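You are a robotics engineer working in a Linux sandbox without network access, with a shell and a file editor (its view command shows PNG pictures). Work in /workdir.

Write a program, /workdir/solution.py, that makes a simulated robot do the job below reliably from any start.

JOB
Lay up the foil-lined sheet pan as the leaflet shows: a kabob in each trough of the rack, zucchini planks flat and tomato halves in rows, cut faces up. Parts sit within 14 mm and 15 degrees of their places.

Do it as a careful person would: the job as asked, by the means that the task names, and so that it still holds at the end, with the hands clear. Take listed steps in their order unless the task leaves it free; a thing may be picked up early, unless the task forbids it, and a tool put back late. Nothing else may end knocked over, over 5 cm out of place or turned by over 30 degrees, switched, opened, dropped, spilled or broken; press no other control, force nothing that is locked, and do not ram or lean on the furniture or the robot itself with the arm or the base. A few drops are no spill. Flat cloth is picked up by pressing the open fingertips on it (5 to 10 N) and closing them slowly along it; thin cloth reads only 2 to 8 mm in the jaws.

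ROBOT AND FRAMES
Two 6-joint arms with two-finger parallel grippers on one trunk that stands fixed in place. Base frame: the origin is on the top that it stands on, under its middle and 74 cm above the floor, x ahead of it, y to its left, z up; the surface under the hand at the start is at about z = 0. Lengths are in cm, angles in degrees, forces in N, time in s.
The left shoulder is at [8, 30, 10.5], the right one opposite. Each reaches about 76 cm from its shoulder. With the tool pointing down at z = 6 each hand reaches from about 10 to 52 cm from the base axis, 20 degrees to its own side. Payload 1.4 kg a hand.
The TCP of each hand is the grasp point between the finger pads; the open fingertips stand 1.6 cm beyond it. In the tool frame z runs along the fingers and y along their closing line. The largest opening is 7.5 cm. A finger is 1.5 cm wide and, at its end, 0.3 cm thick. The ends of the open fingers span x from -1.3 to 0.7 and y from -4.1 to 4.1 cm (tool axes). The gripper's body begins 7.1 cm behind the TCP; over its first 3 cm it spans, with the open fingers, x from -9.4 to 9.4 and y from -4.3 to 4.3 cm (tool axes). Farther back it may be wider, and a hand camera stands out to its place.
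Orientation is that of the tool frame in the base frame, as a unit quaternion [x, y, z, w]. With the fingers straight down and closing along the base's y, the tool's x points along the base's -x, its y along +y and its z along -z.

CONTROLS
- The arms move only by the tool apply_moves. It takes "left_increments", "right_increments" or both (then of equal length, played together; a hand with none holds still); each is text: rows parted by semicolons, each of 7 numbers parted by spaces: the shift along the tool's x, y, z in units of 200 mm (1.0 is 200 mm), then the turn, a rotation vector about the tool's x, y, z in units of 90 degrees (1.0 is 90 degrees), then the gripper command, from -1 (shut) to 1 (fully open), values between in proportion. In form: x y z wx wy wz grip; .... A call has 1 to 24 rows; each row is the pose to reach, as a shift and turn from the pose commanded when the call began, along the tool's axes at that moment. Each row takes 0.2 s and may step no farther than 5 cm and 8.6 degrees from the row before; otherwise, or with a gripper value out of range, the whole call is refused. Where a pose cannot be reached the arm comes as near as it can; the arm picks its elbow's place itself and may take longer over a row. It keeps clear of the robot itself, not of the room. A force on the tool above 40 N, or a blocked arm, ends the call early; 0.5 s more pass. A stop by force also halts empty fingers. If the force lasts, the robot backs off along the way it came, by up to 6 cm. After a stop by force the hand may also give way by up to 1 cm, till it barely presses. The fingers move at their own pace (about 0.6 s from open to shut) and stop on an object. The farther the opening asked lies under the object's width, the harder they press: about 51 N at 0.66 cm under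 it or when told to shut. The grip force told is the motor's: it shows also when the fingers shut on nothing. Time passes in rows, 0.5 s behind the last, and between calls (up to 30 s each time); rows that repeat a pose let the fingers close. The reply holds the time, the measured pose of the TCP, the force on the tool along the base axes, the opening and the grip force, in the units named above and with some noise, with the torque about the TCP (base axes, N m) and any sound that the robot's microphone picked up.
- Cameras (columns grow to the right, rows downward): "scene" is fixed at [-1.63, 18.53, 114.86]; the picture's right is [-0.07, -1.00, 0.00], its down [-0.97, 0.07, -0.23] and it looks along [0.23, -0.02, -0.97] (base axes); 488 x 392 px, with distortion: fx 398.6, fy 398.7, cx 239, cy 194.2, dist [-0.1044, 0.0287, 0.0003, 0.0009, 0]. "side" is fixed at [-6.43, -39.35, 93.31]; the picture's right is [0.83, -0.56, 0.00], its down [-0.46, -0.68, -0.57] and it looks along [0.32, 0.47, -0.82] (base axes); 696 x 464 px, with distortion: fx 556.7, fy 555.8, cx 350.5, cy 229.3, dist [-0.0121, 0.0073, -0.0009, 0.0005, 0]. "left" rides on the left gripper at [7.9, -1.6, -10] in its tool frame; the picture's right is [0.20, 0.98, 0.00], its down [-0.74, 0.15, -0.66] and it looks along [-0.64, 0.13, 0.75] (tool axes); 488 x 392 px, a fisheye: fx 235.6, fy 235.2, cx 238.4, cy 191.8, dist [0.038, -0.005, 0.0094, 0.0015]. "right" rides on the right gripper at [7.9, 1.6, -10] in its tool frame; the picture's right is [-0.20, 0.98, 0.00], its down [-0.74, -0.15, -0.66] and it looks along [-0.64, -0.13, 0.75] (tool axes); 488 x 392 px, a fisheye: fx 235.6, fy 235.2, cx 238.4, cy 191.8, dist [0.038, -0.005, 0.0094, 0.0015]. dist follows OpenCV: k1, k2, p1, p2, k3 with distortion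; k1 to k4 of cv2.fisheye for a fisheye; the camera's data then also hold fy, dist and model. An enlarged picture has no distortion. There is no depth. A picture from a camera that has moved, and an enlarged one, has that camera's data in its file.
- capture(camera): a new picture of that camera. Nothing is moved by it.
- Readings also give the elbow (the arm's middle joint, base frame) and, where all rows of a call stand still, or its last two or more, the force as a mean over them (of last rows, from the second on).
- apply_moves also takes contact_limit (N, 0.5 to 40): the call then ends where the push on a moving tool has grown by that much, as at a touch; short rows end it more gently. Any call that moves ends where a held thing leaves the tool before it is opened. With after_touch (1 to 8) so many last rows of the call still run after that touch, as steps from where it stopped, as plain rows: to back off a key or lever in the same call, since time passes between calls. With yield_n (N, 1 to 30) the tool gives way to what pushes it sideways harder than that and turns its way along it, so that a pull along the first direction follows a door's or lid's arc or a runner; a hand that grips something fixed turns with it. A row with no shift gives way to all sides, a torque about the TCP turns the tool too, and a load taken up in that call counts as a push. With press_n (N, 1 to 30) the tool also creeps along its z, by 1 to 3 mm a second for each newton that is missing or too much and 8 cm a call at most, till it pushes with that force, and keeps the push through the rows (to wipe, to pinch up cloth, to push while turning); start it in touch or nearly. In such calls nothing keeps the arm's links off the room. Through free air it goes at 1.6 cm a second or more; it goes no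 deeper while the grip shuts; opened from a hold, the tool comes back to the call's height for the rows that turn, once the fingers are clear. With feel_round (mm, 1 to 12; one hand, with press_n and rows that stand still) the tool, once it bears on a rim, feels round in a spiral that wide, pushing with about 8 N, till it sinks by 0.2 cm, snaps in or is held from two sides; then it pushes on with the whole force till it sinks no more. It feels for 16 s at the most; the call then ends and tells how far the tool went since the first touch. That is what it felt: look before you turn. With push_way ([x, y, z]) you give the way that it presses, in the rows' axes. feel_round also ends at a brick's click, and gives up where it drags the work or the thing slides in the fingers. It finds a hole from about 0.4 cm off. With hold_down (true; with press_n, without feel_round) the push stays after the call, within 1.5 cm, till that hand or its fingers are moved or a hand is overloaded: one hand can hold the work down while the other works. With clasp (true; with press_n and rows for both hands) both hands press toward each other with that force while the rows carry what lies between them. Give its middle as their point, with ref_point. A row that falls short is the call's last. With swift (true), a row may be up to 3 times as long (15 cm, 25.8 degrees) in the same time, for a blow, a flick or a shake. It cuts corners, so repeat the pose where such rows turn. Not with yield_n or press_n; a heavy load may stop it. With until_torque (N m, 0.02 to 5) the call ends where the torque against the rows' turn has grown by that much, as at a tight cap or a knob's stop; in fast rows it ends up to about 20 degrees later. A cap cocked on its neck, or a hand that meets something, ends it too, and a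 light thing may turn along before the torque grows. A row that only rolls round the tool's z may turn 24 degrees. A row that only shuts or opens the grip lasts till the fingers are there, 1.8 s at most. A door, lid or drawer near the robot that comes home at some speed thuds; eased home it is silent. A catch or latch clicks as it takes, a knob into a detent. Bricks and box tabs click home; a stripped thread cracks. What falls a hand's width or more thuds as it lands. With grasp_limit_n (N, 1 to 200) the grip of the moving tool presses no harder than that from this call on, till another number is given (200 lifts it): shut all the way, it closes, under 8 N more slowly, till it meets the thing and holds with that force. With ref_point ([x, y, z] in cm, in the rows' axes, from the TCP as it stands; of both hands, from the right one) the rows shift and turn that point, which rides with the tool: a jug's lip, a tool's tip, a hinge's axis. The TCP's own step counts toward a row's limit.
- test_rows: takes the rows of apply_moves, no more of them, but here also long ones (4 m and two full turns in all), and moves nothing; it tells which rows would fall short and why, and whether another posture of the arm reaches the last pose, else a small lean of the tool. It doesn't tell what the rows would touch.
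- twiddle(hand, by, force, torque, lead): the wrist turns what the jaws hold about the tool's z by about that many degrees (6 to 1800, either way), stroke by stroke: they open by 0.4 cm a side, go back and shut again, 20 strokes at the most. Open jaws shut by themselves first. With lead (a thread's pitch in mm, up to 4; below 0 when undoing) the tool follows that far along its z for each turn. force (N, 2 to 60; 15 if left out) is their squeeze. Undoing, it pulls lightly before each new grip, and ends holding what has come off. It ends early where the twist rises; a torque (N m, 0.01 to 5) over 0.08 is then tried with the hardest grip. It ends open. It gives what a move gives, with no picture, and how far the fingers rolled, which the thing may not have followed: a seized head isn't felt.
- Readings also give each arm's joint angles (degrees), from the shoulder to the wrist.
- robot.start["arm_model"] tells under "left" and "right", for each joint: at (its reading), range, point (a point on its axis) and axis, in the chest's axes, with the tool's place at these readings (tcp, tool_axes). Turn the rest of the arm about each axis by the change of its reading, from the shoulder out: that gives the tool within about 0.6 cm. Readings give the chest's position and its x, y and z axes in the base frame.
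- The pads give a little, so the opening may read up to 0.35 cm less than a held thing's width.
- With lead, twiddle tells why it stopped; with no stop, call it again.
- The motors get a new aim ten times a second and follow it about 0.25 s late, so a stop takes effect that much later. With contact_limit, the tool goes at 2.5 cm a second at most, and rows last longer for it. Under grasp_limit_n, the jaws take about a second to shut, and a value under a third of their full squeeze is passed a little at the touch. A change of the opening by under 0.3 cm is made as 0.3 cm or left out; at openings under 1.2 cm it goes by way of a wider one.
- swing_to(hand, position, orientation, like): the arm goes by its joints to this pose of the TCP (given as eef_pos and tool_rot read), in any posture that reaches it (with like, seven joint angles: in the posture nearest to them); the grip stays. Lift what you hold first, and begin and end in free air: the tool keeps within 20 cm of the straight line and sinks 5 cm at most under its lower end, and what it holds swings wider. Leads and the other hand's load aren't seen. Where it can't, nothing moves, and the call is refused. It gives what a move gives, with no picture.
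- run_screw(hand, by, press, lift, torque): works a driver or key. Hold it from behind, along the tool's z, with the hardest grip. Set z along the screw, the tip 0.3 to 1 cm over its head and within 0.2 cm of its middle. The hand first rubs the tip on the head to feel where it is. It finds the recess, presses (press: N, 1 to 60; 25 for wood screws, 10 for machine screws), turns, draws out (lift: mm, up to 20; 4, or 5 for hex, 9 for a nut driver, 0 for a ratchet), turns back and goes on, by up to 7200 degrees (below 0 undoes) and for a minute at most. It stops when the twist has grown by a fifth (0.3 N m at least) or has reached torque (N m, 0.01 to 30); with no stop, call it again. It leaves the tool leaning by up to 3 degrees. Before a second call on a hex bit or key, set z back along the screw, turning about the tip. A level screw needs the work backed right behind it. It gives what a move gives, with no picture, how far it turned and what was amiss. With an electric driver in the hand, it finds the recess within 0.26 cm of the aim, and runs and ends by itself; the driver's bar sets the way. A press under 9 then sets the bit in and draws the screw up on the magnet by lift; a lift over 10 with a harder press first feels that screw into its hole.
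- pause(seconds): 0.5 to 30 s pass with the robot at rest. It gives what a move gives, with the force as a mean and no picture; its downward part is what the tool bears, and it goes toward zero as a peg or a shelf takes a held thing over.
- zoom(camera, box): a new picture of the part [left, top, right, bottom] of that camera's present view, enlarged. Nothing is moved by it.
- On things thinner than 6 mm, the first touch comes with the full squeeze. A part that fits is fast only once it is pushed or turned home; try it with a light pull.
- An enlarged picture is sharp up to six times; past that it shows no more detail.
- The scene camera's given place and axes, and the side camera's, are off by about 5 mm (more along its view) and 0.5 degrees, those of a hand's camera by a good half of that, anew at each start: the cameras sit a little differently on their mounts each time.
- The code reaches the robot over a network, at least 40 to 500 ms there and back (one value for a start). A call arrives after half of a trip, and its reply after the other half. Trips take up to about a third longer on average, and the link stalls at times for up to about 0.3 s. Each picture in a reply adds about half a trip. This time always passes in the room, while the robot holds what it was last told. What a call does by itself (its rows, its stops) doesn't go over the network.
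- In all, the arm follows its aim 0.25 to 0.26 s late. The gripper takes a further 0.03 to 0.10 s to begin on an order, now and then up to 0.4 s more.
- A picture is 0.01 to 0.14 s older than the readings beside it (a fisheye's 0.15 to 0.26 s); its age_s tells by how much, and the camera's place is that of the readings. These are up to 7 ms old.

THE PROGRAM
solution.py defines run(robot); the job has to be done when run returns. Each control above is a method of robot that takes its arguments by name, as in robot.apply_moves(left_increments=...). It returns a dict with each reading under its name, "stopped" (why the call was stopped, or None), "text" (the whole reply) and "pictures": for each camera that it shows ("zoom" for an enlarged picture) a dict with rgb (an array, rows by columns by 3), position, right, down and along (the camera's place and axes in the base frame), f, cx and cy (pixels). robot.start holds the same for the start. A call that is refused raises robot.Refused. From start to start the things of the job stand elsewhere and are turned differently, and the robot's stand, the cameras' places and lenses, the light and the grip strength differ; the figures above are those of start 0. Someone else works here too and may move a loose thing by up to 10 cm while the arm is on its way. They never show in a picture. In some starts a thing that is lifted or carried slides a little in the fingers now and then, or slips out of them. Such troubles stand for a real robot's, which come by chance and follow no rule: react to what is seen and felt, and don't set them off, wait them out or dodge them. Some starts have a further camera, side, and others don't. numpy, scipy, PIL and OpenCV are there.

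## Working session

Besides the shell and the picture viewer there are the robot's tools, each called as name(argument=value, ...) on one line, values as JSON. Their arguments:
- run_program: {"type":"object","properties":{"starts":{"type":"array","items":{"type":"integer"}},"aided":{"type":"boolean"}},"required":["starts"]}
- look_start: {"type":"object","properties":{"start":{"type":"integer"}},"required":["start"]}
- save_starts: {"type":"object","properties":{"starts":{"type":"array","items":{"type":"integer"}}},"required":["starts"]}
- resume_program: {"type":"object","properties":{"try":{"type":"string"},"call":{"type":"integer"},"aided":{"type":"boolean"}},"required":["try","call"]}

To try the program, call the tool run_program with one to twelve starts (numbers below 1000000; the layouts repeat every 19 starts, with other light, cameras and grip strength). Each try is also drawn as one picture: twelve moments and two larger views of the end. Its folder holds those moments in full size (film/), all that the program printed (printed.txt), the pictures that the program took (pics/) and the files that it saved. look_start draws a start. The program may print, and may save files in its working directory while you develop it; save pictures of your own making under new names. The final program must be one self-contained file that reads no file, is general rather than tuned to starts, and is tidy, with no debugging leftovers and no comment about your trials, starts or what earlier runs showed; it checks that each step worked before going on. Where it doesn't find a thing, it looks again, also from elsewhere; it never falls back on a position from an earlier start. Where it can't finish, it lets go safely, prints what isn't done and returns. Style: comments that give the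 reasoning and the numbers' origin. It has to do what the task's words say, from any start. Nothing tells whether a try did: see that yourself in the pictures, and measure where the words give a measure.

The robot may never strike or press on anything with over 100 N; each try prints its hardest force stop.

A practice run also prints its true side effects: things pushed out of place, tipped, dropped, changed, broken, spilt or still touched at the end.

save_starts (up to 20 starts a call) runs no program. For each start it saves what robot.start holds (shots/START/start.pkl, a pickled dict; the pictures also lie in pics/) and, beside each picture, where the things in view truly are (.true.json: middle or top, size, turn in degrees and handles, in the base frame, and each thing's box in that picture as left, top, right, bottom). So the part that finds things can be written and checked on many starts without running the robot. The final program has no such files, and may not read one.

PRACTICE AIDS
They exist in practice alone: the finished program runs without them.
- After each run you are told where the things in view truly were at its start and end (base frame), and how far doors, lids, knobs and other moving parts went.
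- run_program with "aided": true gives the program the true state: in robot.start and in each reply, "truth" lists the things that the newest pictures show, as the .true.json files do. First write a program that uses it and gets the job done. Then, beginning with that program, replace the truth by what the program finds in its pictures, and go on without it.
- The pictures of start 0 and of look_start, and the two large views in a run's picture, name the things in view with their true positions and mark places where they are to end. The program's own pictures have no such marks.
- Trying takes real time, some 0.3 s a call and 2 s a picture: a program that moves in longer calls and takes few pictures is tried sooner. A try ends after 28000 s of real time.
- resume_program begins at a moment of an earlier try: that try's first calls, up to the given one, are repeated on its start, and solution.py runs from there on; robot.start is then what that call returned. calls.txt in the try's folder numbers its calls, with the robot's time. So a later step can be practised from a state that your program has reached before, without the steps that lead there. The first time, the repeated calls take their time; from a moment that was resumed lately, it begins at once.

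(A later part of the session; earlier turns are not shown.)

```bash
cd /workdir; cat src/p5*.py
```

```text
# ---------------------------------------------------------------- planning

class Relief:
    """How high everything on the counter stands, for keeping the hand clear of it."""

    def __init__(self, things, towel):
        self.chart = chart = Chart(.2)
        points = chart.points(0)
        z = floor_at(things, points)
        for thing in things:
            if thing.kind == 'leaflet':
                x, y, _ = np.moveaxis(thing.local(points), -1, 0)
                z[(x > 0) & (np.abs(y) < 21)] = np.minimum(x * 1.75 + .5, 27)[(x > 0) & (np.abs(y) < 21)]
                z[x > 20.5] = 99                        # it stands with its back to the wall
            elif thing.kind == 'rack':
                x, y, _ = np.moveaxis(thing.local(points), -1, 0)
                inside = (np.abs(x) < 6.2) & (np.abs(y) < 9.4)
                z[inside & (np.abs(y[..., None] - ROWS).min(-1) < 1.65)] = thing.p[2] + RIM_Z
                z[inside & (np.abs(x) > 5.9)] = thing.p[2] + 1.3
        for thing in things:
            if thing.kind in FOOD:
                area = chart.paint(thing.hull())
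                z[area] = np.maximum(z[area], thing.hull()[:, 2].max())
        cloth = np.zeros(chart.shape, np.uint8)
        cloth[tuple(chart.index(towel).T)] = 1
        cloth = cv2.dilate(cloth, chart.disc(.8))       # the crumpled towel is 4 cm high, less at its hem
        z = np.maximum(z, cloth * np.minimum(1.5 + 1.5 * chart.cell * cv2.distanceTransform(cloth, cv2.DIST_L2, 3), 4.5))
        # The robot's own base plates, feet and mast, and the wall to its right. That is 63 cm away
        # or more, which the scene camera's error may make 61.
        for foot in FOOT_AXIS.values():
            z[(np.abs(points[..., :2] - foot[:2]) < (4.5, 10.5)).all(-1)] = 3
            z[norm(points[..., :2] - foot[:2]) < 5.5] = 15
        z[norm(points) < 5] = 40
        z[points[..., 1] < min([-61] + [thing.p[1] - 13 for thing in things if thing.kind in FOOD])] = 99
        self.heights = {margin: cv2.dilate(z.astype(np.float32), chart.disc(margin)) for margin in (.2, .5, 1.3)}

    def room(self, points, margin):
        """How far each point is above all that lies within the margin of it."""
        return points[:, 2] - self.heights[margin][tuple(self.chart.index(points).T)]

    def body_room(self, side, p, R, margin=1.3):
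        """The same for the gripper's body, the links, and the motor that juts out from the wrist."""
        _, (*_, elbow, forearm, wrist, _), axes = posture(side, p, R)
        links = np.array([(elbow + forearm) / 2, forearm, wrist])[:, None] + ring(4, -3)[::4]
        motor = wrist + grid((8.5,), (-3, 3), (-3, 3)) @ [axes[4], axes[3], np.cross(axes[3], axes[4])]
        return self.room(np.vstack([BODY @ R.T + p, *links, motor]), margin)


def overlap(a, b, margin):
    """Whether two things come within the margin of each other, seen from above."""
    grown = (a.hull()[:, None] + ring(margin, 0)[::3]).reshape(-1, 3)
    outlines = [cv2.convexHull(points[:, :2].astype(np.float32)) for points in (grown, b.hull())]
    return cv2.intersectConvexConvex(*outlines)[0] > 0


def crowding(things, spot, margin):
    """The parts that lie on or near the spot; the rack that bears it does not count."""
    return [thing for thing in things if thing.kind in STEPS and overlap(spot, thing, margin)
            and not (thing.kind == 'rack' and spot.p[2] > thing.p[2] + .6)]


# Per kind: the width between the pads, the height above the middle at which they bear (the widest
# part), how far the fingertips may reach past that (best first), and the gaps to try beside it.
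GRIPS = {'rack': (3.5, RIM_Z, (1., .7, .45), (.38,)),
         'kabob': (3.1, 0., (.9, .6, .3), (1., .6, .3)),
         'plank': (3.7, .6, (1., .75, .5), (1., .6, .3)),
         'tomato': (4.8, .8, (1.2, .9, .6), (.9, .6, .3))}
TILTS = (0, -10, 10, 18, -20, 25, -30, 31, 36, 40, 44, 47)
LEANS = {'rack': (0,), 'kabob': (0, -8, 8, -15, 15, -22, 22, -28, 28, -33, 33),
         'plank': (0, -7, 7, -14, 14, -20, 20), 'tomato': (0, -7, 7, -13, 13)}
LIFT = 1.5
HOVER = 3.5         # the fingertips then clear any food that lies on the counter or a platter

# What must be the same where a thing is taken and where it is put down: the tool's tilt and lean,
# where it holds the thing (along and across, from its middle) and how deep the fingers reach.
Style = collections.namedtuple('Style', 'tilt lean along across depth')
# A hand's pose round a thing. With a skew, the closing jaws turn the thing by that angle. With no
# style, the fingertips only rest on its top.
Grasp = collections.namedtuple('Grasp', 'cost hand style p R opening skew')
Plan = collections.namedtuple('Plan', 'cost thing take put place')


def back(R, height):
    """The shift backwards along the fingers that raises the tool by that height."""
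    return R[:, 2] * height / R[2, 2]


def grasps(hand, thing, relief, release=False, styles=None, stretch=False):
    """The cheapest grasp of each style for taking the thing, or for letting it go there.

    Upright is best; tilting and leaning the tool lengthens the reach. A kabob is round, so it may
    be put down with another lean than it was taken with; a tomato may be taken from any side.
    With stretch, a long thing may also be taken askew or near one end, and a tomato with a lean.
    """
    kind = thing.kind
    width, level, depths, gaps = GRIPS[kind]
    yaws = range(0, 360, 12) if kind == 'tomato' else (thing.yaw, thing.yaw + 180)
    holds = grid((0, -2.5, 2.5), ROWS[1:3]).tolist() if kind == 'rack' else [(0, 0)]        # its inner troughs
    leans, skews = LEANS[kind] if stretch or styles or kind != 'tomato' else (0,), (0,)
    if stretch and kind in ('kabob', 'plank'):
        holds, skews = [(x, 0) for x in (0, -1.5, 1.5, -2.8, 2.8)], (0, -18, 18, -32, 32)
    if styles is not None:
        holds = {(style.along, style.across) for style in styles}
    best = {}
    if norm(thing.p - FOOT_AXIS[hand.side]) > 73:
        return best
    for yaw, tilt, lean, hold, skew in itertools.product(yaws, TILTS, leans, holds, skews):
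        choices = [Style(tilt, 0 if kind == 'kabob' else lean, *hold, depth) for depth in depths]
        choices = [style for style in choices if styles is None or style in styles]
        if not choices:
            continue
        R = tool_axes(yaw + skew, tilt, lean)
        centre = thing.p + thing.R @ about(2, yaw - thing.yaw) @ [*hold, level] - .1 * R[:, 0]
        # An empty hand comes and goes along its fingers; a load goes straight up and down.
        p = centre - (TIP - depths[0]) * R[:, 2]
        base = hand.strain(p, R)
        if (base == np.inf or hand.strain(p + (HOVER + 1 if release else LIFT) * UP, R) == np.inf
                or hand.strain(p + back(R, HOVER + 1), R) == np.inf):
            continue
        base += (hand.doubt(p, R) + (tilt / 30) ** 2 + (lean / (14 if kind == 'kabob' else 9)) ** 2
                 + (skew / 20) ** 2 + abs(hold[0]) / 1.5)
        # Askew, the thing is wider between the pads, and their own breadth (2.4) adds to that.
        span = (width + 2.4 * np.sin(np.radians(abs(skew)))) / np.cos(np.radians(skew))
        lowest = (finger_points(width) @ R[2]).reshape(-1, 2).min(0)
        for style in choices:
            p = centre - (TIP - style.depth) * R[:, 2]
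            body = relief.body_room(hand.side, p, R, .5).min()
            # Leaning, the higher finger must still reach well below a flat thing's upper edge.
            if body < .4 or (kind != 'kabob' and p[2] + lowest.max() > centre[2] - .3):
                continue
            crowded = ramp(-relief.body_room(hand.side, p, R).min(), -1.5, 0)
            for gap in (.05,) if release else gaps:       # opening, a finger may brush a neighbour
                opening = min(span + 2 * gap, OPEN)
                points = finger_points(opening) @ R.T + p
                tight, roomy = relief.room(points, .2).min(), relief.room(points, .5).min()
                cost = (base + 1.5 * (depths[0] - style.depth) + (0 if release else 1.5 * (gaps[0] - gap) ** 2)
                        + 2 * max(.35 - tight, 0) + .6 * ramp(-roomy, 0, .5) + crowded)
                if tight > .08 and (style not in best or cost < best[style].cost):
                    best[style] = Grasp(cost, hand, style, p, R, opening, skew)
    return best


def cheapest(by_style, count):
    return sorted(by_style, key=lambda style: by_style[style].cost)[:count]


def least_cost(options):
    return min((option.cost for option in options), default=np.inf)


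def lifted(thing):
    """The thing as it is let go: just above its seat, so that it is never pressed on it."""
    return Thing(thing.kind, thing.p + (.3 if thing.kind == 'kabob' else .15) * UP, thing.R)


def release_pose(held, grasp, place, relief):
    """The planned pose for letting go, corrected for how the thing truly lies in the fingers."""
    hand, goal = grasp.hand, lifted(place)
    yaw = 0 if held.kind == 'tomato' else wrap(place.yaw - heading(grasp.R @ held.R[:, 0]), 180)
    level = about(2, yaw) @ grasp.R
    axes = level @ held.R
    # A slant of a few degrees is within the error of measuring it; a kabob's roll does not matter.
    slant = np.cross(axes[:, 2], place.R[:, 2])
    if held.kind == 'kabob':
        slant = np.cross(axes[:, 0], place.R[:, 0]) * np.sign(axes[:, 0] @ place.R[:, 0])
    slant *= ramp(np.degrees(norm(slant)), *((1.5, 3) if held.kind == 'rack' else (4, 8)))
    for share in (1, .6, .3, 0):
        R = turn(share * slant) @ level
        p = goal.p - R @ held.p
        p[2] += goal.hull()[:, 2].min() - (held.hull() @ R.T + p)[:, 2].min()
        if (max(hand.strain(p, R), hand.strain(p + HOVER * UP, R)) < np.inf and relief.body_room(hand.side, p, R, .5).min() > .3
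                and relief.room(finger_points(hand.width + .1) @ R.T + p, .2).min() > 0):
            break
    return p, R


def free_spots(things, relief, thing, near):
    """Places off the pan, on flat ground, where the thing would have room all round; nearest first."""
    spots = grid(np.arange(14, 54, 2.5), np.arange(-45, 60, 2.5))
    round_it = rounded(*(HULL[thing.kind][:, :2].max(0) + .4), 1, 0)
    round_it = np.vstack([(round_it + np.roll(round_it, 1, 0)) / 2, round_it]) * np.array([.3, .65, 1])[:, None, None]
    for xy in spots[np.argsort(norm(spots - near[:2]))]:
        for yaw in (0,) if thing.kind == 'tomato' else (90, 0, 45, 135):
            spot = rest(things, thing.kind, xy, yaw)
            below = round_it.reshape(-1, 3) @ spot.R.T + spot.p - HALF_HEIGHT[thing.kind] * UP
            if (below[0, 2] < .45 and relief.room(below, 1.3).min() > -.05 and norm(spot.p - thing.p) > 3
                    and not any(pan.kind == 'pan' and overlap(spot, pan, .1) for pan in things)):
                yield spot


def plans(hands, things, relief, thing, place, suits=bool):
    """Ways to move the thing towards its place, best first.

    What no hand can take and put in one go, or only awkwardly, is first set down within easy
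    reach of the hand that suits its place. With no place given, it is just put out of the way,
    on a spot that `suits`.
    """
    def pairs(takes, puts, target, extra=0):
        return [Plan(takes[style].cost + puts[style].cost + extra, thing, takes[style], puts[style], target)
                for style in takes if style in puts]

    for stretch in (False, True):
        takes = {hand: grasps(hand, thing, relief, stretch=stretch) for hand in hands}
        easiest = min(least_cost(takes[hand].values()) for hand in hands)
        if easiest < 3:
            break
    if easiest == np.inf:
        return []
    found, near = [], thing.p
    if place is not None:
        puts = {hand: grasps(hand, lifted(place), relief, True) for hand in hands}
        found = [plan for hand in hands for plan in pairs(takes[hand], puts[hand], place)]
        finisher = min(hands, key=lambda hand: least_cost(puts[hand].values()))
        if not puts[finisher]:
            return []
        away = thing.p - FOOT_AXIS[finisher.side]
        near = FOOT_AXIS[finisher.side] + 28 * away / norm(away)
    if least_cost(found) > easiest + 2:
        relays = []
        for spot in itertools.islice(filter(suits, free_spots(things, relief, thing, near)), 200):
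            onward = 0
            if place is not None:
                again = grasps(finisher, spot, relief, False, cheapest(puts[finisher], 3))
                onward = 1.2 + least_cost(pairs(again, puts[finisher], place))
            for hand in hands if onward < np.inf else ():
                there = grasps(hand, lifted(spot), relief, True, cheapest(takes[hand], 4))
                relays += pairs(takes[hand], there, spot, onward)
            if len(relays) > 30:
                break
        found += relays
    return sorted(found, key=lambda plan: plan.cost)


def drags(hands, things, relief, thing):
    """Plans that draw a long thing 2.5 cm aside under the fingertips, to where it is easy to grasp.

    This frees one that lies so close along a rim that no finger gets in between.
    """
    for way in range(0, 360, 45):
        spot = rest(things, thing.kind, thing.p[:2] + 2.5 * about(2, thing.yaw + way)[:2, 0], thing.yaw)
        if spot.p[2] > thing.p[2] + .05 or crowding(things, spot, .1):
            continue
        onward = min(least_cost(grasps(hand, spot, relief).values()) for hand in hands)
        for hand, yaw, tilt in itertools.product(hands, (90, -90), TILTS) if onward < 2 else ():
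            R = tool_axes(thing.yaw + yaw, tilt)
            ends = np.array([thing.p, spot.p]) + HALF_HEIGHT[thing.kind] * UP - R @ [.25, 0, TIP]
            cost = hand.doubt(ends[0], R) + (tilt / 30) ** 2 + sum(hand.strain(p, R) for p in (*ends, *(ends + back(R, HOVER))))
            if cost < np.inf and all(min(relief.body_room(hand.side, p, R).min(),
                                         relief.room(finger_points(3) @ R.T + p, .5).min()) > .3 for p in ends):
                yield Plan(cost + onward + 1.5, thing, *(Grasp(0, hand, None, p, R, 3., 0) for p in ends), spot)


def thinned(poses, count):
    """That many of the poses, evenly spread and ending with the last."""
    return [poses[k * (len(poses) - 1) // count] for k in range(1, count + 1)]


def route(hand, start, goal, relief, opening, load=None):
    """Poses from start to goal, as low as will keep the fingers and their load (tool axes) clear.

    The hand swings round its arm's foot, which keeps the wrist within its range. At each end it
    may first rise, draw in or out, or step aside, to get clear of the leaflet, a wall or the mast.
    """
    foot, points, margin = FOOT_AXIS[hand.side], finger_points(opening), 2.
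    if load is not None:
        # Food goes low, in case it slips. The rack may pull the wrist down by 1 cm, and a slant
        # of 3 degrees lowers its far end by 0.6 cm more.
        points, margin = np.vstack([points, load.hull()]), 2.6 if load.kind == 'rack' else 1.3

    def polar(p, R):
        azimuth = heading(p - foot)
        yaw, tilt, lean = tool_angles(R)
        return np.array([azimuth, norm((p - foot)[:2]), p[2], wrap(yaw - azimuth), tilt, lean])

    def pose(azimuth, radius, z, yaw, tilt, lean):
        return np.r_[foot[:2] + radius * about(2, azimuth)[:2, 0], z], tool_axes(azimuth + yaw, tilt, lean)

    def room(p, R):
        return np.r_[relief.room(points @ R.T + p, 1.3) - margin, relief.body_room(hand.side, p, R) - 1]

    def leg(a, b, least=0, spared=0):
        change = np.abs(b - a)
        count = 1 + int(max(np.hypot(np.radians(change[0]) * max(a[1], b[1]), norm(change[1:3])) / 1.7,
                            (abs(b[0] + b[3] - a[0] - a[3]) + norm(change[4:])) / 3.2))
        for k in sorted(range(1, count + 1), key=lambda k: k * .618 % 1):       # scattered, to fail early
            p, R = pose(*(a + (b - a) * k / count))
            if (room(p, R) < least).any() or (k > spared and hand.strain(p, R) == np.inf):
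                return None
        return [pose(*(a + (b - a) * k / count)) for k in range(count + 1)]

    ends = [polar(*start), polar(*goal)]

    @functools.lru_cache(None)
    def way_out(which, rise, radius, aside):
        end = ends[which]
        radius = radius or end[1]
        # The tool may tilt less where it is drawn in or out, and the arm can rise only when it is.
        upright = min(radius / end[1], end[1] / radius) ** 2
        via = np.r_[end[0] + aside, radius, end[2] + rise, end[3], end[4:] * upright]
        if room(*pose(*via)).min() < 0:
            return None
        # Points that begin close to something may stay as close, but come no closer.
        least = np.minimum(room(*pose(*end)), 0) - .05
        for corner in (via, end + [0, 0, rise, 0, 0, 0], end + [aside, 0, rise, 0, 0, 0]):
            first = leg(end, corner, least, 1)
            onward = first and ([None] if corner is via else leg(corner, via, least))
            if onward:
                return via, first + onward[1:]
        return None

    def effort(which, rise, radius, aside):
        return rise + (1 + abs(radius - ends[which][1]) / 8 if radius else 0) + abs(aside) / 5

    options = list(itertools.product((0, 1, 2, 3.5, 5, 8), (0, 46, 38, 30, 23, 15.5), (0, -15, 15)))
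    for first, last in sorted(itertools.product(options, options), key=lambda two: effort(0, *two[0]) + effort(1, *two[1])):
        if way_out(0, *first) and way_out(1, *last):
            (a, out), (b, home) = way_out(0, *first), way_out(1, *last)
            middle = leg(a, b)
            if middle:
                return out[1:] + middle[1:] + home[-2:0:-1] + [goal]
    return None
```

```bash
cd /workdir; cat src/p6*.py
```

```text
# ---------------------------------------------------------------- the job

# Places in the pan's frame (x away from the robot, y to the left), measured off the leaflet's
# drawing "from above". The kabobs' places are the rack's troughs.
PLACES = {'rack': [(0, 8.5)],
          'plank': [(x, -3.65) for x in (7.4, 2.47, -2.47, -7.4)],
          'tomato': [(x, -11.8) for x in (6.5, 0, -6.5)]}
COUNT = {'rack': 1, 'kabob': 4, 'plank': 4, 'tomato': 3}
# The grip's least opening and its force (N). Food dents from 7 N, and the jaws pass a low limit
# at the touch; an opening 0.6 cm under the width bounds that, and still lets a loss be felt.
SQUEEZE = {'rack': (2.6, 30), 'kabob': (2.5, 5), 'plank': (3.1, 5)}
TOUCH = 8           # N; well above what the joints' friction shows in a slow move
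# Where the arms wait (see Hand.station). Stretched backwards, they hide next to nothing even from a
# scene camera that stands far to one side. To look again, they go ahead, or spread to the sides.
PARKS = ((140, 35, 13, 25), (20, 36, 13, 12), (65, 18, 13, 4))
ROUNDS = 60         # twelve moves do the job; the rest is for relays and mishaps


class Job:
    def __init__(self, robot):
        self.robot = robot
        self.hands = [Hand(robot, side) for side in ('left', 'right')]
        self.scene = View(robot.start['pictures']['scene'])
        self.things, self.towel = [], np.zeros((0, 3))
        self.expected = []                              # the things as they were before this survey
        self.moves = collections.Counter()              # made so far for each step
        self.failed = []                                # where the things lay whose moves went wrong
        self.refuted = np.zeros((0, 3))                 # where a close look did not find the thing
        self.close_view = None                          # that look, if it ended the last move
        self.hindered = None                            # the thing for which the last move made room

    def all(self, kind):
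        return [thing for thing in self.things if thing.kind == kind]

    def others(self, thing):
        return [other for other in self.things if other is not thing]

    def relief(self, without=None):
        return Relief(self.others(without), self.towel)

    def failed_before(self, thing):
        return any(norm(spot - thing.p) < 2 for spot in self.failed)

    # ---- looking

    def zoom(self, centre, half):
        """An enlarged scene picture of the counter round the centre."""
        uv = self.scene.project(np.c_[grid((-1, 1), (-1, 1)) * half + centre, np.full(4, 2.)])
        frame = np.array(self.scene.free.shape[::-1])
        size = frame * min((np.ptp(uv, axis=0) / frame).max(), 1)
        corner = np.clip((uv.min(0) + uv.max(0) - size) / 2, 0, frame - size)
        box = [int(value) for value in (*corner, *(corner + size))]
        return View(self.robot.zoom(camera='scene', box=box)['pictures']['zoom'])

    def overview(self, park):
        self.park_both(park)
        return [self.zoom((x, y), (24, 28)) for x in (14, 52) for y in (-36, 6, 48)]

    def survey(self):
        """Finds everything afresh."""
        views = self.overview(PARKS[0])
        self.expected, self.things = self.things, []
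        self.towel = self.note(views)
        if self.close_view is not None:
            self.note([self.close_view])
            self.close_view = None

    def credible(self, thing):
        """Food rates 0.45 to 0.9, least where the foil mirrors it. The towel's red checks rate up to
        0.25 from afar and 0.5 from near by."""
        if (norm(np.vstack([self.towel, self.refuted])[:, :2] - thing.p[:2]) < 2).any():
            return thing.quality > .6
        expected = any(other.kind == thing.kind and norm(other.p - thing.p) < 1.2 for other in self.expected)
        return thing.quality > (.22 if expected else .36)

    def note(self, views):
        """Adds what the views show and is not known yet. Returns the points that the towel covers."""
        if not self.all('pan'):
            self.things = find_fixtures(views)
        for expected in [] if self.all('rack') else [thing for thing in self.expected if thing.kind == 'rack'] + [None]:
            # A close picture of where the rack should be, or else of wherever it seems to be.
            rough = expected or find_rack(views, self.things, Chart(.2, (0, -24), (64, 76)), range(0, 180, 3))[0]
            close = self.zoom(rough.p[:2], (15, 15))
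            rack, match = find_rack([close], self.things, Chart(.08, rough.p[:2] - 16, rough.p[:2] + 16),
                                    rough.yaw + np.arange(-4, 4.1, .8), expected)
            dbg_rack(self, close, rack, match, self.things)                                    #D
            if match > (1.4 if expected else 1.1):
                self.things.append(rack)
                break
        known = [thing for thing in self.things if thing.kind in FOOD]
        food, towel = find_food(views, self.things, self.credible)
        for thing in food:
            # Off the pan, a thing may have been half hidden and misjudged; a much better sighting wins.
            rivals = [other for other in known if other.covers(thing.p) or thing.covers(other.p)]
            if all(thing.quality > other.quality + .2 and not any(pan.covers(other.p) for pan in self.all('pan'))
                   for other in rivals):
                self.things = [other for other in self.things if other not in rivals] + [thing]
        dbg_survey(self, views)                                                                #D
        return towel

    def pan_moved(self):
        """Whether the scene camera shows the pan elsewhere now. An arm may hide a good part of it."""
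        pan = self.all('pan')[0]
        found = find_fixtures([self.zoom(pan.p[:2], (24, 28))])
        log('  pan check', [np.round(thing.p - pan.p, 1) for thing in found if thing.kind == 'pan'])  #D
        return any(thing.kind == 'pan' and norm(thing.p - pan.p) > .8 for thing in found)

    def other_views(self):
        """Views from elsewhere: with the arms parked differently, then from each hand all round it."""
        for park in PARKS[1:]:
            yield self.overview(park)
        for hand, other in (self.hands, self.hands[::-1]):
            self.park(other)
            for azimuth, (radius, yaw) in itertools.product((-70, -25, 20, 65), ((20, -80), (30, 0))):
                if self.look_from(hand, *hand.station(azimuth, radius, 18, 20, yaw)):
                    view = hand.picture()
                    hand.locate(view, self.things)
                    yield [hand.in_room(view)]

    def search(self, kind):
        """Yields at once, and then, with the arms parked, whenever looking on brings up more of the kind."""
        yield
        log('SEARCH', kind)                                                                    #D
        for views in self.other_views():
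            before = set(self.all(kind))
            self.note(views)
            if set(self.all(kind)) - before:
                self.park_both()
                yield
        self.park_both()

    # ---- moving

    def travel(self, hand, p, R, relief, load=None):
        """Through the air to the pose; with a load it goes slowly."""
        poses = route(hand, hand.pose(), (p, R), relief, hand.width, load)
        if poses is None:
            raise Stopped('there is no clear way')
        hand.follow(poses[1:-1:2] + poses[-1:] if load is None else poses, 3.8 if load is None else 2.2)

    def look_from(self, hand, p, R):
        """Takes the empty hand there, if it can."""
        relief = self.relief()
        if relief.body_room(hand.side, p, R).min() < 1:
            return False
        try:
            self.travel(hand, p, R, relief)
        except Stopped:
            return False
        return True

    def park(self, hand, park=PARKS[0]):
        """Takes the hand out of the scene camera's way. If that fails, it only hides a little more."""
        station = hand.station(*park)
        with contextlib.suppress(Stopped):
            if norm(hand.pose()[0] - station[0]) > 3 and not self.look_from(hand, *station):
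                p, R = hand.pose()                      # from a tight spot, the way out is backwards
                hand.follow([(p + back(R, 4), R)], 1.)
                self.travel(hand, *station, self.relief())
            if hand.grip < 1:
                hand.jaws(OPEN)                         # after a grip, the jaws are exact again only from here

    def park_both(self, park=PARKS[0]):
        for hand in self.hands:
            self.park(hand, park)

    def calibrate(self, hand):
        """Looks at the platter and the pan from a few sides, to learn the arm's errors."""
        foot = FOOT_AXIS[hand.side]
        platter = min(self.all('platter') or self.all('pan'), key=lambda thing: norm(thing.p - foot))
        between = (platter.p + self.all('pan')[0].p) / 2
        for centre, yaw, tilt in ((platter.p, 0, 0), (platter.p, 70, 10), (between, 0, 20), (between, -70, 0)):
            away = (centre - foot)[:2]
            p = np.r_[foot[:2] + away * np.clip(norm(away), 24, 38) / norm(away), 10]
            if self.look_from(hand, p, tool_axes(heading(away) + yaw, tilt)):
                hand.locate(hand.picture(), self.things)
        self.park(hand)

    def approach(self, thing, grasp):
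        """Brings the hand to 0.7 cm short of the grasp. Returns the thing and the grasp's pose as
        the hand's camera has corrected them."""
        hand, kind = grasp.hand, thing.kind
        hand.jaws(grasp.opening)
        self.travel(hand, grasp.p + back(grasp.R, HOVER), grasp.R, self.relief())
        view = hand.picture()
        hand.locate(view, self.things)
        view = hand.in_room(view)
        slack = spread([.2, .2, .1], [1, 1, 1.5]) if kind == 'rack' else spread([.5, .5, .15], [1.5, 1.5, 5])
        if thing.R[2, 2] < .9999:                       # on an edge, its height and tilt are only guessed
            slack = slack + spread([0, 0, .25], [3, 3, 0])
        motion = best_fit(view, [thing], thing.p, slack, 4)[0]
        seen = thing.moved(motion, thing.p)
        support = view.support(seen)[0]
        dbg_seen(hand, view, seen, motion, support)                                            #D
        # The foil's reflections blur a tomato's outline; a long thing keeps half of its outline
        # when it is shifted lengthwise. What was surveyed here twice is just hard to see.
        if support < (.32 if kind == 'tomato' or self.failed_before(thing) else .5):
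            self.close_view = view
            if support < .2:
                self.refuted = np.vstack([self.refuted, thing.p])
            raise Stopped('it is not where it was seen')
        swing = about(2, 0 if kind == 'tomato' else np.degrees(motion[5]))
        p, R = seen.p + swing @ (grasp.p - thing.p), swing @ grasp.R
        hand.arrive(p + back(R, HOVER - 1), R, .2, 1.5)
        hand.arrive(p + back(R, .7), R, .2, 1., contact_limit=TOUCH)
        dbg_force(hand, p + back(R, .7))                                                       #D
        return seen, p, R

    def drag(self, plan):
        """Slides the thing along under the fingertips. Less than 3 N is lost in the joints' friction."""
        hand = plan.take.hand
        self.approach(plan.thing, plan.take)
        hand.send([(hand.p, hand.R)] * 18, press_n=3)
        dbg_force(hand, plan.take.p)                                                           #D
        p, R = hand.pose()
        hand.follow([(p + 1.25 * (plan.put.p - plan.take.p), R)], .2, press_n=3)      # the soft arm trails
        dbg_force(hand, plan.put.p)                                                            #D
        self.things = self.others(plan.thing) + [plan.place]
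        self.let_go(hand)

    def take(self, thing, grasp):
        """Picks the thing up. Returns its pose in the tool's frame."""
        hand, kind = grasp.hand, thing.kind
        seen, p, R = self.approach(thing, grasp)
        hand.arrive(p, R, .12, .5, contact_limit=TOUCH)
        dbg_force(hand, p)                                                                     #D
        if kind == 'tomato':
            hand.creep(GRIPS[kind][0])
        else:
            hand.jaws(*SQUEEZE[kind])
        log('shut', hand.width, hand.force)                                                    #D
        if not hand.holds():
            raise Stopped('the jaws closed on nothing')
        p, R = hand.pose()
        held = seen.moved(np.r_[np.zeros(5), np.radians(grasp.skew)], p + R[:, 2]).seen_from(p, R)
        held.p[1] = -grasp.style.across                 # the jaws centre it
        hand.follow([(p + LIFT * UP, R), (p + LIFT * UP + back(R, HOVER - LIFT), R)], 1.)
        return self.inspect(hand, held)[0]

    def inspect(self, hand, held):
        """How the thing lies in the fingers now, and the view with the thing masked out."""
        if not hand.holds():
            raise Stopped('it slipped out of the fingers')
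        view = hand.picture()
        guess, pads = Thing(held.kind, held.p + hand.finger_shift(), held.R), hand.finger_shift() + [0, 0, .7]
        slack = spread([.3, .15, .2], [3, 3, 1]) if held.kind == 'rack' else spread([.5, .12, .3], [5, 8, 3])
        motion = best_fit(view, [guess], pads, slack, 6)[0]
        seen = guess.moved(motion, pads)
        support = view.support(seen)[0]
        dbg_seen(hand, view, seen, motion, support)                                            #D
        if support > .4:
            held = Thing(held.kind, seen.p - hand.finger_shift(), seen.R)
        return held, view.masked(seen.hull())

    def put(self, thing, held, grasp, place):
        """Carries the held thing to the place and lets it go there."""
        hand, relief = grasp.hand, self.relief(thing)
        p, R = release_pose(held, grasp, place, relief)
        self.travel(hand, p + HOVER * UP, R, relief, held)
        if not self.failed_before(thing) and self.pan_moved():
            raise Stopped('the pan has been moved')
        held, view = self.inspect(hand, held)
        hand.locate(view, self.others(thing))
        p, R = release_pose(held, grasp, place, relief)
        hand.arrive(p + (HOVER - .5) * UP, R, .2, 1.5)
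        hand.arrive(p + .7 * UP, R, .2, 1., contact_limit=TOUCH)
        dbg_force(hand, p + .7 * UP)                                                           #D
        with contextlib.suppress(Stopped):              # a touch this low is the seat itself
            hand.arrive(p, R, .12, .5, contact_limit=TOUCH)
        dbg_force(hand, p)                                                                     #D
        self.things = self.others(thing) + [place]
        self.let_go(hand)

    def let_go(self, hand):
        """Opens just enough not to touch the neighbours, and draws back along the fingers."""
        hand.jaws(hand.width + .7)
        log('opened', hand.width)                                                              #D
        p, R = hand.pose()
        hand.follow([(p + back(R, max(7 - p[2], 1)), R)], 1.2)

    def carry_out(self, plan):
        """Makes the move. After a mishap the hand ends empty and clear, ready for a new survey."""
        hand, held = plan.take.hand, None
        try:
            if plan.take.style is None:
                return self.drag(plan)
            held = self.take(plan.thing, plan.take)
            self.put(plan.thing, held, plan.put, plan.place)
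        except Stopped as reason:
            print(f'The {plan.thing.kind} needs another try: {reason}.')
            self.failed.append(plan.thing.p)
            hand.distrust(plan.take.p, plan.take.R)
            if held is not None and hand.holds():
                hand.distrust(plan.put.p, plan.put.R)
                with contextlib.suppress(Stopped):      # back where it came from
                    return self.put(plan.thing, held, plan.take, plan.thing)
            with contextlib.suppress(Stopped):
                if hand.holds():                        # or at least down onto whatever is below
                    p, R = hand.pose()
                    hand.follow([(np.r_[p[:2], plan.take.p[2]], R)], .5, contact_limit=4)
            with contextlib.suppress(Stopped):
                self.let_go(hand)

    # ---- deciding

    def places(self, kind):
        pan = self.all('pan')[0]
        if kind == 'kabob':
            rack = self.all('rack')[0]
            spots = sorted((rack.p + y * rack.R[:, 1] for y in ROWS), key=lambda p: -p[0])
            return [rest([pan, rack], kind, p[:2], rack.yaw) for p in spots]
        return [rest([pan], kind, (pan.p + pan.R @ [x, y, 0])[:2], pan.yaw + 90) for x, y in PLACES[kind]]

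    def state(self, kind):
        """The step's empty places, far ones first, and its things that are not in place.

        While a step is in hand, its things must lie well within the 1.4 cm and 15 degrees that
        are allowed. Later on, or after some tries, only what is near those limits is mended.
        """
        fussy = self.moves[kind] < COUNT[kind] + 5 and not any(self.moves[later] for later in STEPS[STEPS.index(kind) + 1:])
        shift, degrees = ((.6, 3) if fussy else (1.1, 6)) if kind == 'rack' else ((.8, 9) if fussy else (1.15, 12))

        def fits(thing, place):
            return (norm((thing.p - place.p)[:2]) < shift
                    and (kind == 'tomato' or abs(wrap(thing.yaw - place.yaw, 180)) < degrees))

        places, things = self.places(kind), self.all(kind)
        return ([place for place in places if not any(fits(thing, place) for thing in things)],
                [thing for thing in things if not any(fits(thing, place) for place in places)])

    def way(self, plan):
        """A few poses of the move's way to the thing and of its way on. None if there is no clear one."""
        hand, take, put = plan.take.hand, plan.take, plan.put
        above = take.p + back(take.R, HOVER), take.R
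        there = route(hand, hand.pose(), above, self.relief(), take.opening)
        onward = there and route(hand, above, (put.p + HOVER * UP, put.R), self.relief(plan.thing), take.opening,
                                 plan.thing.seen_from(take.p, take.R))
        # A little lower than planned, since the close look will still shift the grasp.
        return onward and ([*thinned(there, 10), (take.p - .3 * UP, take.R)], [above, *thinned(onward, 10), (put.p, put.R)])

    def choose(self, make_plans, *arguments):
        """The best plan that has a clear way and that the robot would follow.

        A grasp that it would not is dearer from then on, so planning anew brings up other ones.
        """
        first = None
        for _ in range(25):
            options = sorted(make_plans(*arguments), key=lambda plan: plan.cost)[:40]
            for plan, way in zip(options, map(self.way, options)):
                if way:
                    break
            else:
                break
            hand, opening = plan.take.hand, plan.take.opening + .8
            if hand.would_reach(way[0] + way[1], opening):
                return plan
            refused = plan.put if hand.would_reach(way[0], opening) else plan.take
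            log('  doubtful', plan.thing.p, np.array(plan.take.style), np.array(tool_angles(refused.R)), refused is plan.put, plan.cost)  #D
            hand.distrust(refused.p, refused.R)
            first = first or plan
        return first

    def deliveries(self, loose, empty):
        """Plans that bring a loose thing towards an empty place."""
        for thing in loose:
            things = self.others(thing)
            free = [place for place in empty if not crowding(things, place, .2)]
            if free and not (thing.kind == 'rack' and crowding(things, thing, .1)):
                # Filling from the far side, the hand never has to pass over what it has laid.
                place = min(free, key=lambda place: norm(place.p - thing.p))
                place = place if norm(place.p - thing.p) < 4 else free[0]
                ground = self.hands, things, self.relief(thing), thing
                options = plans(*ground, place)[:12]
                stuck = all(plan.take.cost > 2 and self.failed_before(thing) for plan in options)
                if stuck and thing.kind in ('kabob', 'plank'):
                    options += drags(*ground)
                for plan in options:
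                    yield plan._replace(cost=plan.cost + norm(thing.p - place.p) / 10)

    def removals(self, hindrances, spots, margin):
        """Plans that put one of the hindrances aside, clear of the spots."""
        for thing in hindrances:
            yield from plans(self.hands, self.others(thing), self.relief(thing), thing, None,
                             lambda aside: not crowding(spots, aside, margin + 1))[:4]

    def plan_step(self, empty, loose):
        """The next move of a step: a thing to an empty place, or else a hindrance out of its way."""
        plan = self.choose(self.deliveries, loose, empty)
        for margin, thing in itertools.product((.2, 1.5, 4., 12.), loose):
            if plan is not None:
                break
            spots = [thing] + empty
            near = {other for spot in spots for other in crowding(self.others(thing), spot, margin) if other.kind in FOOD}
            cleared = copy.copy(self)
            cleared.things = [other for other in self.things if other not in near]
            if near and cleared.choose(cleared.deliveries, [thing], empty):
                self.hindered = thing
                plan = self.choose(self.removals, near, spots, margin)
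        return plan

    def next_move(self):
        """The next move in the leaflet's order. None if all is done, or nothing more can be."""
        hindered, self.hindered = self.hindered, None
        if hindered is not None and self.all('rack'):   # it goes first, or its hindrance would come back
            empty, loose = self.state(hindered.kind)
            loose = [thing for thing in loose if norm(thing.p - hindered.p) < 3]
            if empty and loose:
                return self.plan_step(empty, loose)
        for kind in STEPS:
            for _ in self.search(kind):
                empty, loose = self.state(kind)
                if not empty:
                    break
                plan = self.plan_step(empty, loose)
                if plan is not None:
                    self.moves[kind] += 1
                    return plan
            else:
                return None
        return None

    def work(self):
        for number in range(ROUNDS + 1):
            self.survey()
            if not any(self.all('pan') for _ in self.search('pan')):
                return print('The pan is not to be seen.')
            if number == 0:
                for hand in self.hands:
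                    self.calibrate(hand)
                continue
            plan = self.next_move() if number < ROUNDS else None
            if plan is None:
                return
            log('MOVE', plan.thing.kind, plan.thing.p, plan.thing.yaw, '->', plan.place.p, plan.take.hand.side, np.array(plan.take.style), 'lean', tool_angles(plan.take.R)[2], 'skew', plan.take.skew, plan.take.opening, plan.take.cost, plan.put.cost)  #D
            self.carry_out(plan)

    def report(self):
        ready = self.all('pan') and self.all('rack')
        lacking = {kind: len(self.state(kind)[0]) if ready else COUNT[kind] for kind in STEPS}
        if any(lacking.values()):
            print('Not in place: ' + ', '.join(f'{count} x {kind}' for kind, count in lacking.items() if count))
        else:
            print('The pan is laid up as the leaflet shows.')


def run(robot):
    job = Job(robot)
    job.work()
    job.report()
```

```bash
cd /workdir; cat shim.py build.py tl.py dev.py st.sh; ls runs/056_start243 | head -80
```

```text
import pickle,time,traceback
np.set_printoptions(suppress=True,linewidth=170,precision=2)
LOG=open('log.txt','w');STATE={'n':0,'truth':None,'t':0};REC=[]
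def log(*a):
    print('%4d %3d'%(STATE['t'],STATE['n']),*[round(float(x),2) if isinstance(x,(float,np.floating)) else x for x in a],file=LOG,flush=True)
def _draw(view,things,im=None,col=(255,0,255)):
    im=view.rgb[...,::-1].copy() if im is None else im
    for t in things:
        for u in view.project(t.outline(view.P)[0]):
            if abs(u).max()<3000: cv2.circle(im,(int(u[0]*8),int(u[1]*8)),5,col,-1,cv2.LINE_AA,3)
    return im
def dbg_locate(hand,view,near,motion,p,score,cov):
    log('  locate',hand.side,'m',motion*[1,1,1,57,57,57],'score',score,'sd',np.sqrt(cov[:3,:3].trace()/3))
    cv2.imwrite('%03d_loc.jpg'%STATE['n'],_draw(view,[t.moved(motion,p) for t in near]))
def dbg_seen(hand,view,seen,motion,support):
    log('  seen',seen.kind,seen.p,'m',motion*[1,1,1,57,57,57],'support',support)
    cv2.imwrite('%03d_seen.jpg'%STATE['n'],_draw(view,[seen],col=(0,255,255)))
RACKS=[]
def dbg_rack(job,view,rack,match,fixtures):
    T=job.robot.truth.get(STATE['n'],[]);tr=[t for t in T if 'rack' in t['name']]
    log('rack',rack.p,rack.yaw,'match',match,'truth',[(t['centre'],t['yaw']) for t in tr])
    v=copy.copy(view);v.maps=None;v.free=None
    RACKS.append((v,T,[(t.kind,t.p,t.R) for t in fixtures],(rack.p,rack.R),match))
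    pickle.dump([(r[0].__dict__,*r[1:]) for r in RACKS],open('racks.pkl','wb'))
def dbg_force(hand,p):
    log('  at',hand.pose()[0]-p,'F',hand.reply[hand.side+'_wrist_force'])
def dbg_survey(job,views):
    ch=Chart(.2)
    for v in views:
        for i,c in enumerate('bgr'): v.maps[c]=v.rgb[...,2-i].astype(np.float32)
    m=ch.mosaic(views,'bgr',2)[0];im=np.dstack([m[c] for c in 'bgr']).astype(np.uint8)
    im[tuple(ch.index(job.towel[::7]).T)]=(255,255,0)
    for t in job.things:
        P=t.outline(job.scene.P)[0];r=P-job.scene.P;P=job.scene.P+r*((2-job.scene.P[2])/r[:,2:])
        im[tuple(ch.index(P).T)]=(255,0,255) if t.kind not in FOOD else (0,0,0) if t.kind=='plank' else (255,255,255)
    cv2.imwrite('%03d_survey.jpg'%STATE['n'],im[::-1,::-1])
    log('survey',' '.join('%s(%.1f %.1f %d%s)'%(t.kind[:3],*t.p[:2],t.yaw,' q%.2f'%t.quality if t.quality<.6 else '') for t in sorted(job.things,key=lambda t:t.kind)))
    REC.append((STATE['n'],[(t.kind,t.p,t.R) for t in job.things],job.towel[::3],[(h.causes,h.finger_shift()) for h in job.hands]))
    pickle.dump(REC,open('rec.pkl','wb'))
class _Robot:
    def __init__(s,r): s.r=r;s.start=r.start if 'scene' in r.start.get('pictures',{}) else {**r.start,**r.capture(camera='scene')};s.Refused=r.Refused;s.truth={}
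    def __getattr__(s,name):
        f=getattr(s.r,name)
        def call(**k):
            STATE['n']+=1
            r=f(**k)
            STATE['t']=r.get('time_s',STATE['t'])
            if r.get('truth'): s.truth[STATE['n']]=r['truth']
            if r.get('stopped'): log('  STOPPED',r['stopped'],r['text'][-400:].replace('\n',' | '))
            for line in r.get('text','').split('\n'):
                if 'sound' in line or 'short' in line or 'leant' in line or 'touch' in line: log('  TEXT',line[:200])
            return r
        return call
_run=run
def run(robot):
    r=_Robot(robot)
    try: _run(r)
    except Exception: log(traceback.format_exc());print(traceback.format_exc()[-600:])
    finally: pickle.dump(r.truth,open('truth.pkl','wb'))
import glob,sys,re
parts=sorted(glob.glob('/workdir/src/p*.py'))
src=''.join(open(p).read() for p in parts)
clean=''.join(l for l in src.splitlines(True) if not l.rstrip().endswith('#D'))
open('/workdir/lib.py','w').write(src+'\ndef log(*a): pass\ndbg_rack=dbg_locate=dbg_seen=dbg_force=dbg_survey=log\n')
if sys.argv[1:]==['final']: open('/workdir/solution.py','w').write(clean)
elif len(sys.argv)>1: open('/workdir/solution.py','w').write(src+''.join('\n'+open(a).read() for a in sys.argv[1:]))
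"""timeline: per survey, true places of things (of a kind) against the survey's; python3 tl.py run kind [from to]"""
from dev import *
import sys,re
run,kinds=sys.argv[1],sys.argv[2].split(',');lo,hi=(map(int,sys.argv[3:5]) if sys.argv[3:] else (0,9999))
T=pickle.load(open(run+'/truth.pkl','rb'));REC={r[0]:r for r in pickle.load(open(run+'/rec.pkl','rb'))}
for l in open(run+'/log.txt'):
    w=l.split()
    if len(w)<3 or not w[1].isdigit() or not lo<=int(w[1])<=hi: continue
    n=int(w[1])
    if w[2]=='survey':
        tr=[]
        for m in range(n,n-8,-1):
            for t in T.get(m,[]):
                if not any(s['name']==t['name'] and norm(np.array(s['centre'])-t['centre'])<.5 for s in tr): tr.append(t)
        th=true_things(tr);S=[Thing(*t) for t in REC[n][1]]
        pt=[t for t in th if t.kind=='pan'];ps=[t for t in S if t.kind=='pan']
        if not pt or not ps: continue
        o=['pan%+.1f%+.1f/%+.1f'%(*(ps[0].p-pt[0].p)[:2],ps[0].yaw-pt[0].yaw)]
        for k in kinds:
            L=[ps[0].local(s.p)[:2] for s in S if s.kind==k];used=set()
            for t in sorted((t for t in th if t.kind==k),key=lambda t:-t.p[0]):
                q=pt[0].local(t.p)[:2];i=int(np.argmin([norm(x-q) for x in L])) if L else None
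                if i is None or norm(L[i]-q)>3: o.append('%s(%.1f,%.1f)MISS'%(k[0],*q))
                else: used.add(i);o.append('%s(%.1f,%.1f)%+.1f%+.1f'%(k[0],*q,*(L[i]-q)))
            o+=['%sFAKE(%.0f,%.0f)'%(k[0],*L[i]) for i in range(len(L)) if i not in used]
        print(n,*o)
    elif w[2] in('MOVE','STOPPED','SEARCH'): print('   ',re.sub(r'\s+',' ',l[5:]).replace('stopped in ','')[:125])
import pickle,glob,os,time
import lib
from lib import *
from mont import mont
np.set_printoptions(suppress=True,linewidth=170,precision=2)
def kind_of(n):
    for k in('tomato','plank','rack','kabob','platter','pan','leaflet','towel'):
        if k in n: return k
def true_things(T):
    out=[]
    for t in T:
        k=kind_of(t['name'])
        if k in(None,'towel'): continue
        R=about(2,t['yaw']);p=np.array(t['centre'],float)
        if k=='leaflet': R=about(2,t['yaw']+90);p=p-9*R[:,0];p[2]=0
        out.append(Thing(k,p,R))
    return out
def draw(view,things,im=None,col=(255,0,255)):
    im=view.rgb[...,::-1].copy() if im is None else im
    for t in things:
        for u in view.project(t.outline(view.P)[0]):
            if abs(u).max()<3000: cv2.circle(im,(int(u[0]*8),int(u[1]*8)),5,col,-1,cv2.LINE_AA,3)
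    return im
import json
def load_view(path):
    d=json.load(open(path[:-4]+'.json'));d['rgb']=cv2.imread(path)[...,::-1].copy();return View(d)
#!/bin/bash
# short status of runs
python3 ev.py "$@"
for r in "$@"; do echo "== $r calls $(tail -1 $r/log.txt | awk '{print $2" t "$1}') doubtful $(grep -c doubtful $r/log.txt) stopped $(grep -c STOPPED $r/log.txt) reach $(grep -c 'out of reach' $r/log.txt) sound $(grep -c 'TEXT.*sound' $r/log.txt)"; grep -v '^The pan is laid' $r/printed.txt | cut -c1-200 | head -8; done
011_survey.jpg
014_loc.jpg
016_loc.jpg
018_loc.jpg
020_loc.jpg
025_loc.jpg
027_loc.jpg
029_loc.jpg
031_loc.jpg
040_survey.jpg
045_loc.jpg
045_seen.jpg
052_seen.jpg
056_loc.jpg
056_seen.jpg
074_survey.jpg
079_loc.jpg
079_seen.jpg
087_seen.jpg
092_loc.jpg
092_seen.jpg
1005_survey.jpg
1010_loc.jpg
1010_seen.jpg
1027_survey.jpg
1032_loc.jpg
1032_seen.jpg
1048_survey.jpg
1053_loc.jpg
1053_seen.jpg
1069_survey.jpg
1074_loc.jpg
1074_seen.jpg
1090_survey.jpg
1095_loc.jpg
1095_seen.jpg
110_survey.jpg
1111_survey.jpg
1116_loc.jpg
1116_seen.jpg
1132_survey.jpg
1138_loc.jpg
1138_seen.jpg
1159_survey.jpg
115_loc.jpg
115_seen.jpg
1164_loc.jpg
1164_seen.jpg
1181_survey.jpg
1186_loc.jpg
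1186_seen.jpg
1202_survey.jpg
1207_loc.jpg
1207_seen.jpg
1223_survey.jpg
1228_loc.jpg
1228_seen.jpg
122_seen.jpg
1244_survey.jpg
1249_loc.jpg
1249_seen.jpg
1265_survey.jpg
126_loc.jpg
126_seen.jpg
1271_loc.jpg
1271_seen.jpg
1291_survey.jpg
1296_loc.jpg
1296_seen.jpg
1312_survey.jpg
1317_loc.jpg
1317_seen.jpg
1333_survey.jpg
1338_loc.jpg
1338_seen.jpg
1354_survey.jpg
1359_loc.jpg
1359_seen.jpg
1375_survey.jpg
1380_loc.jpg
```

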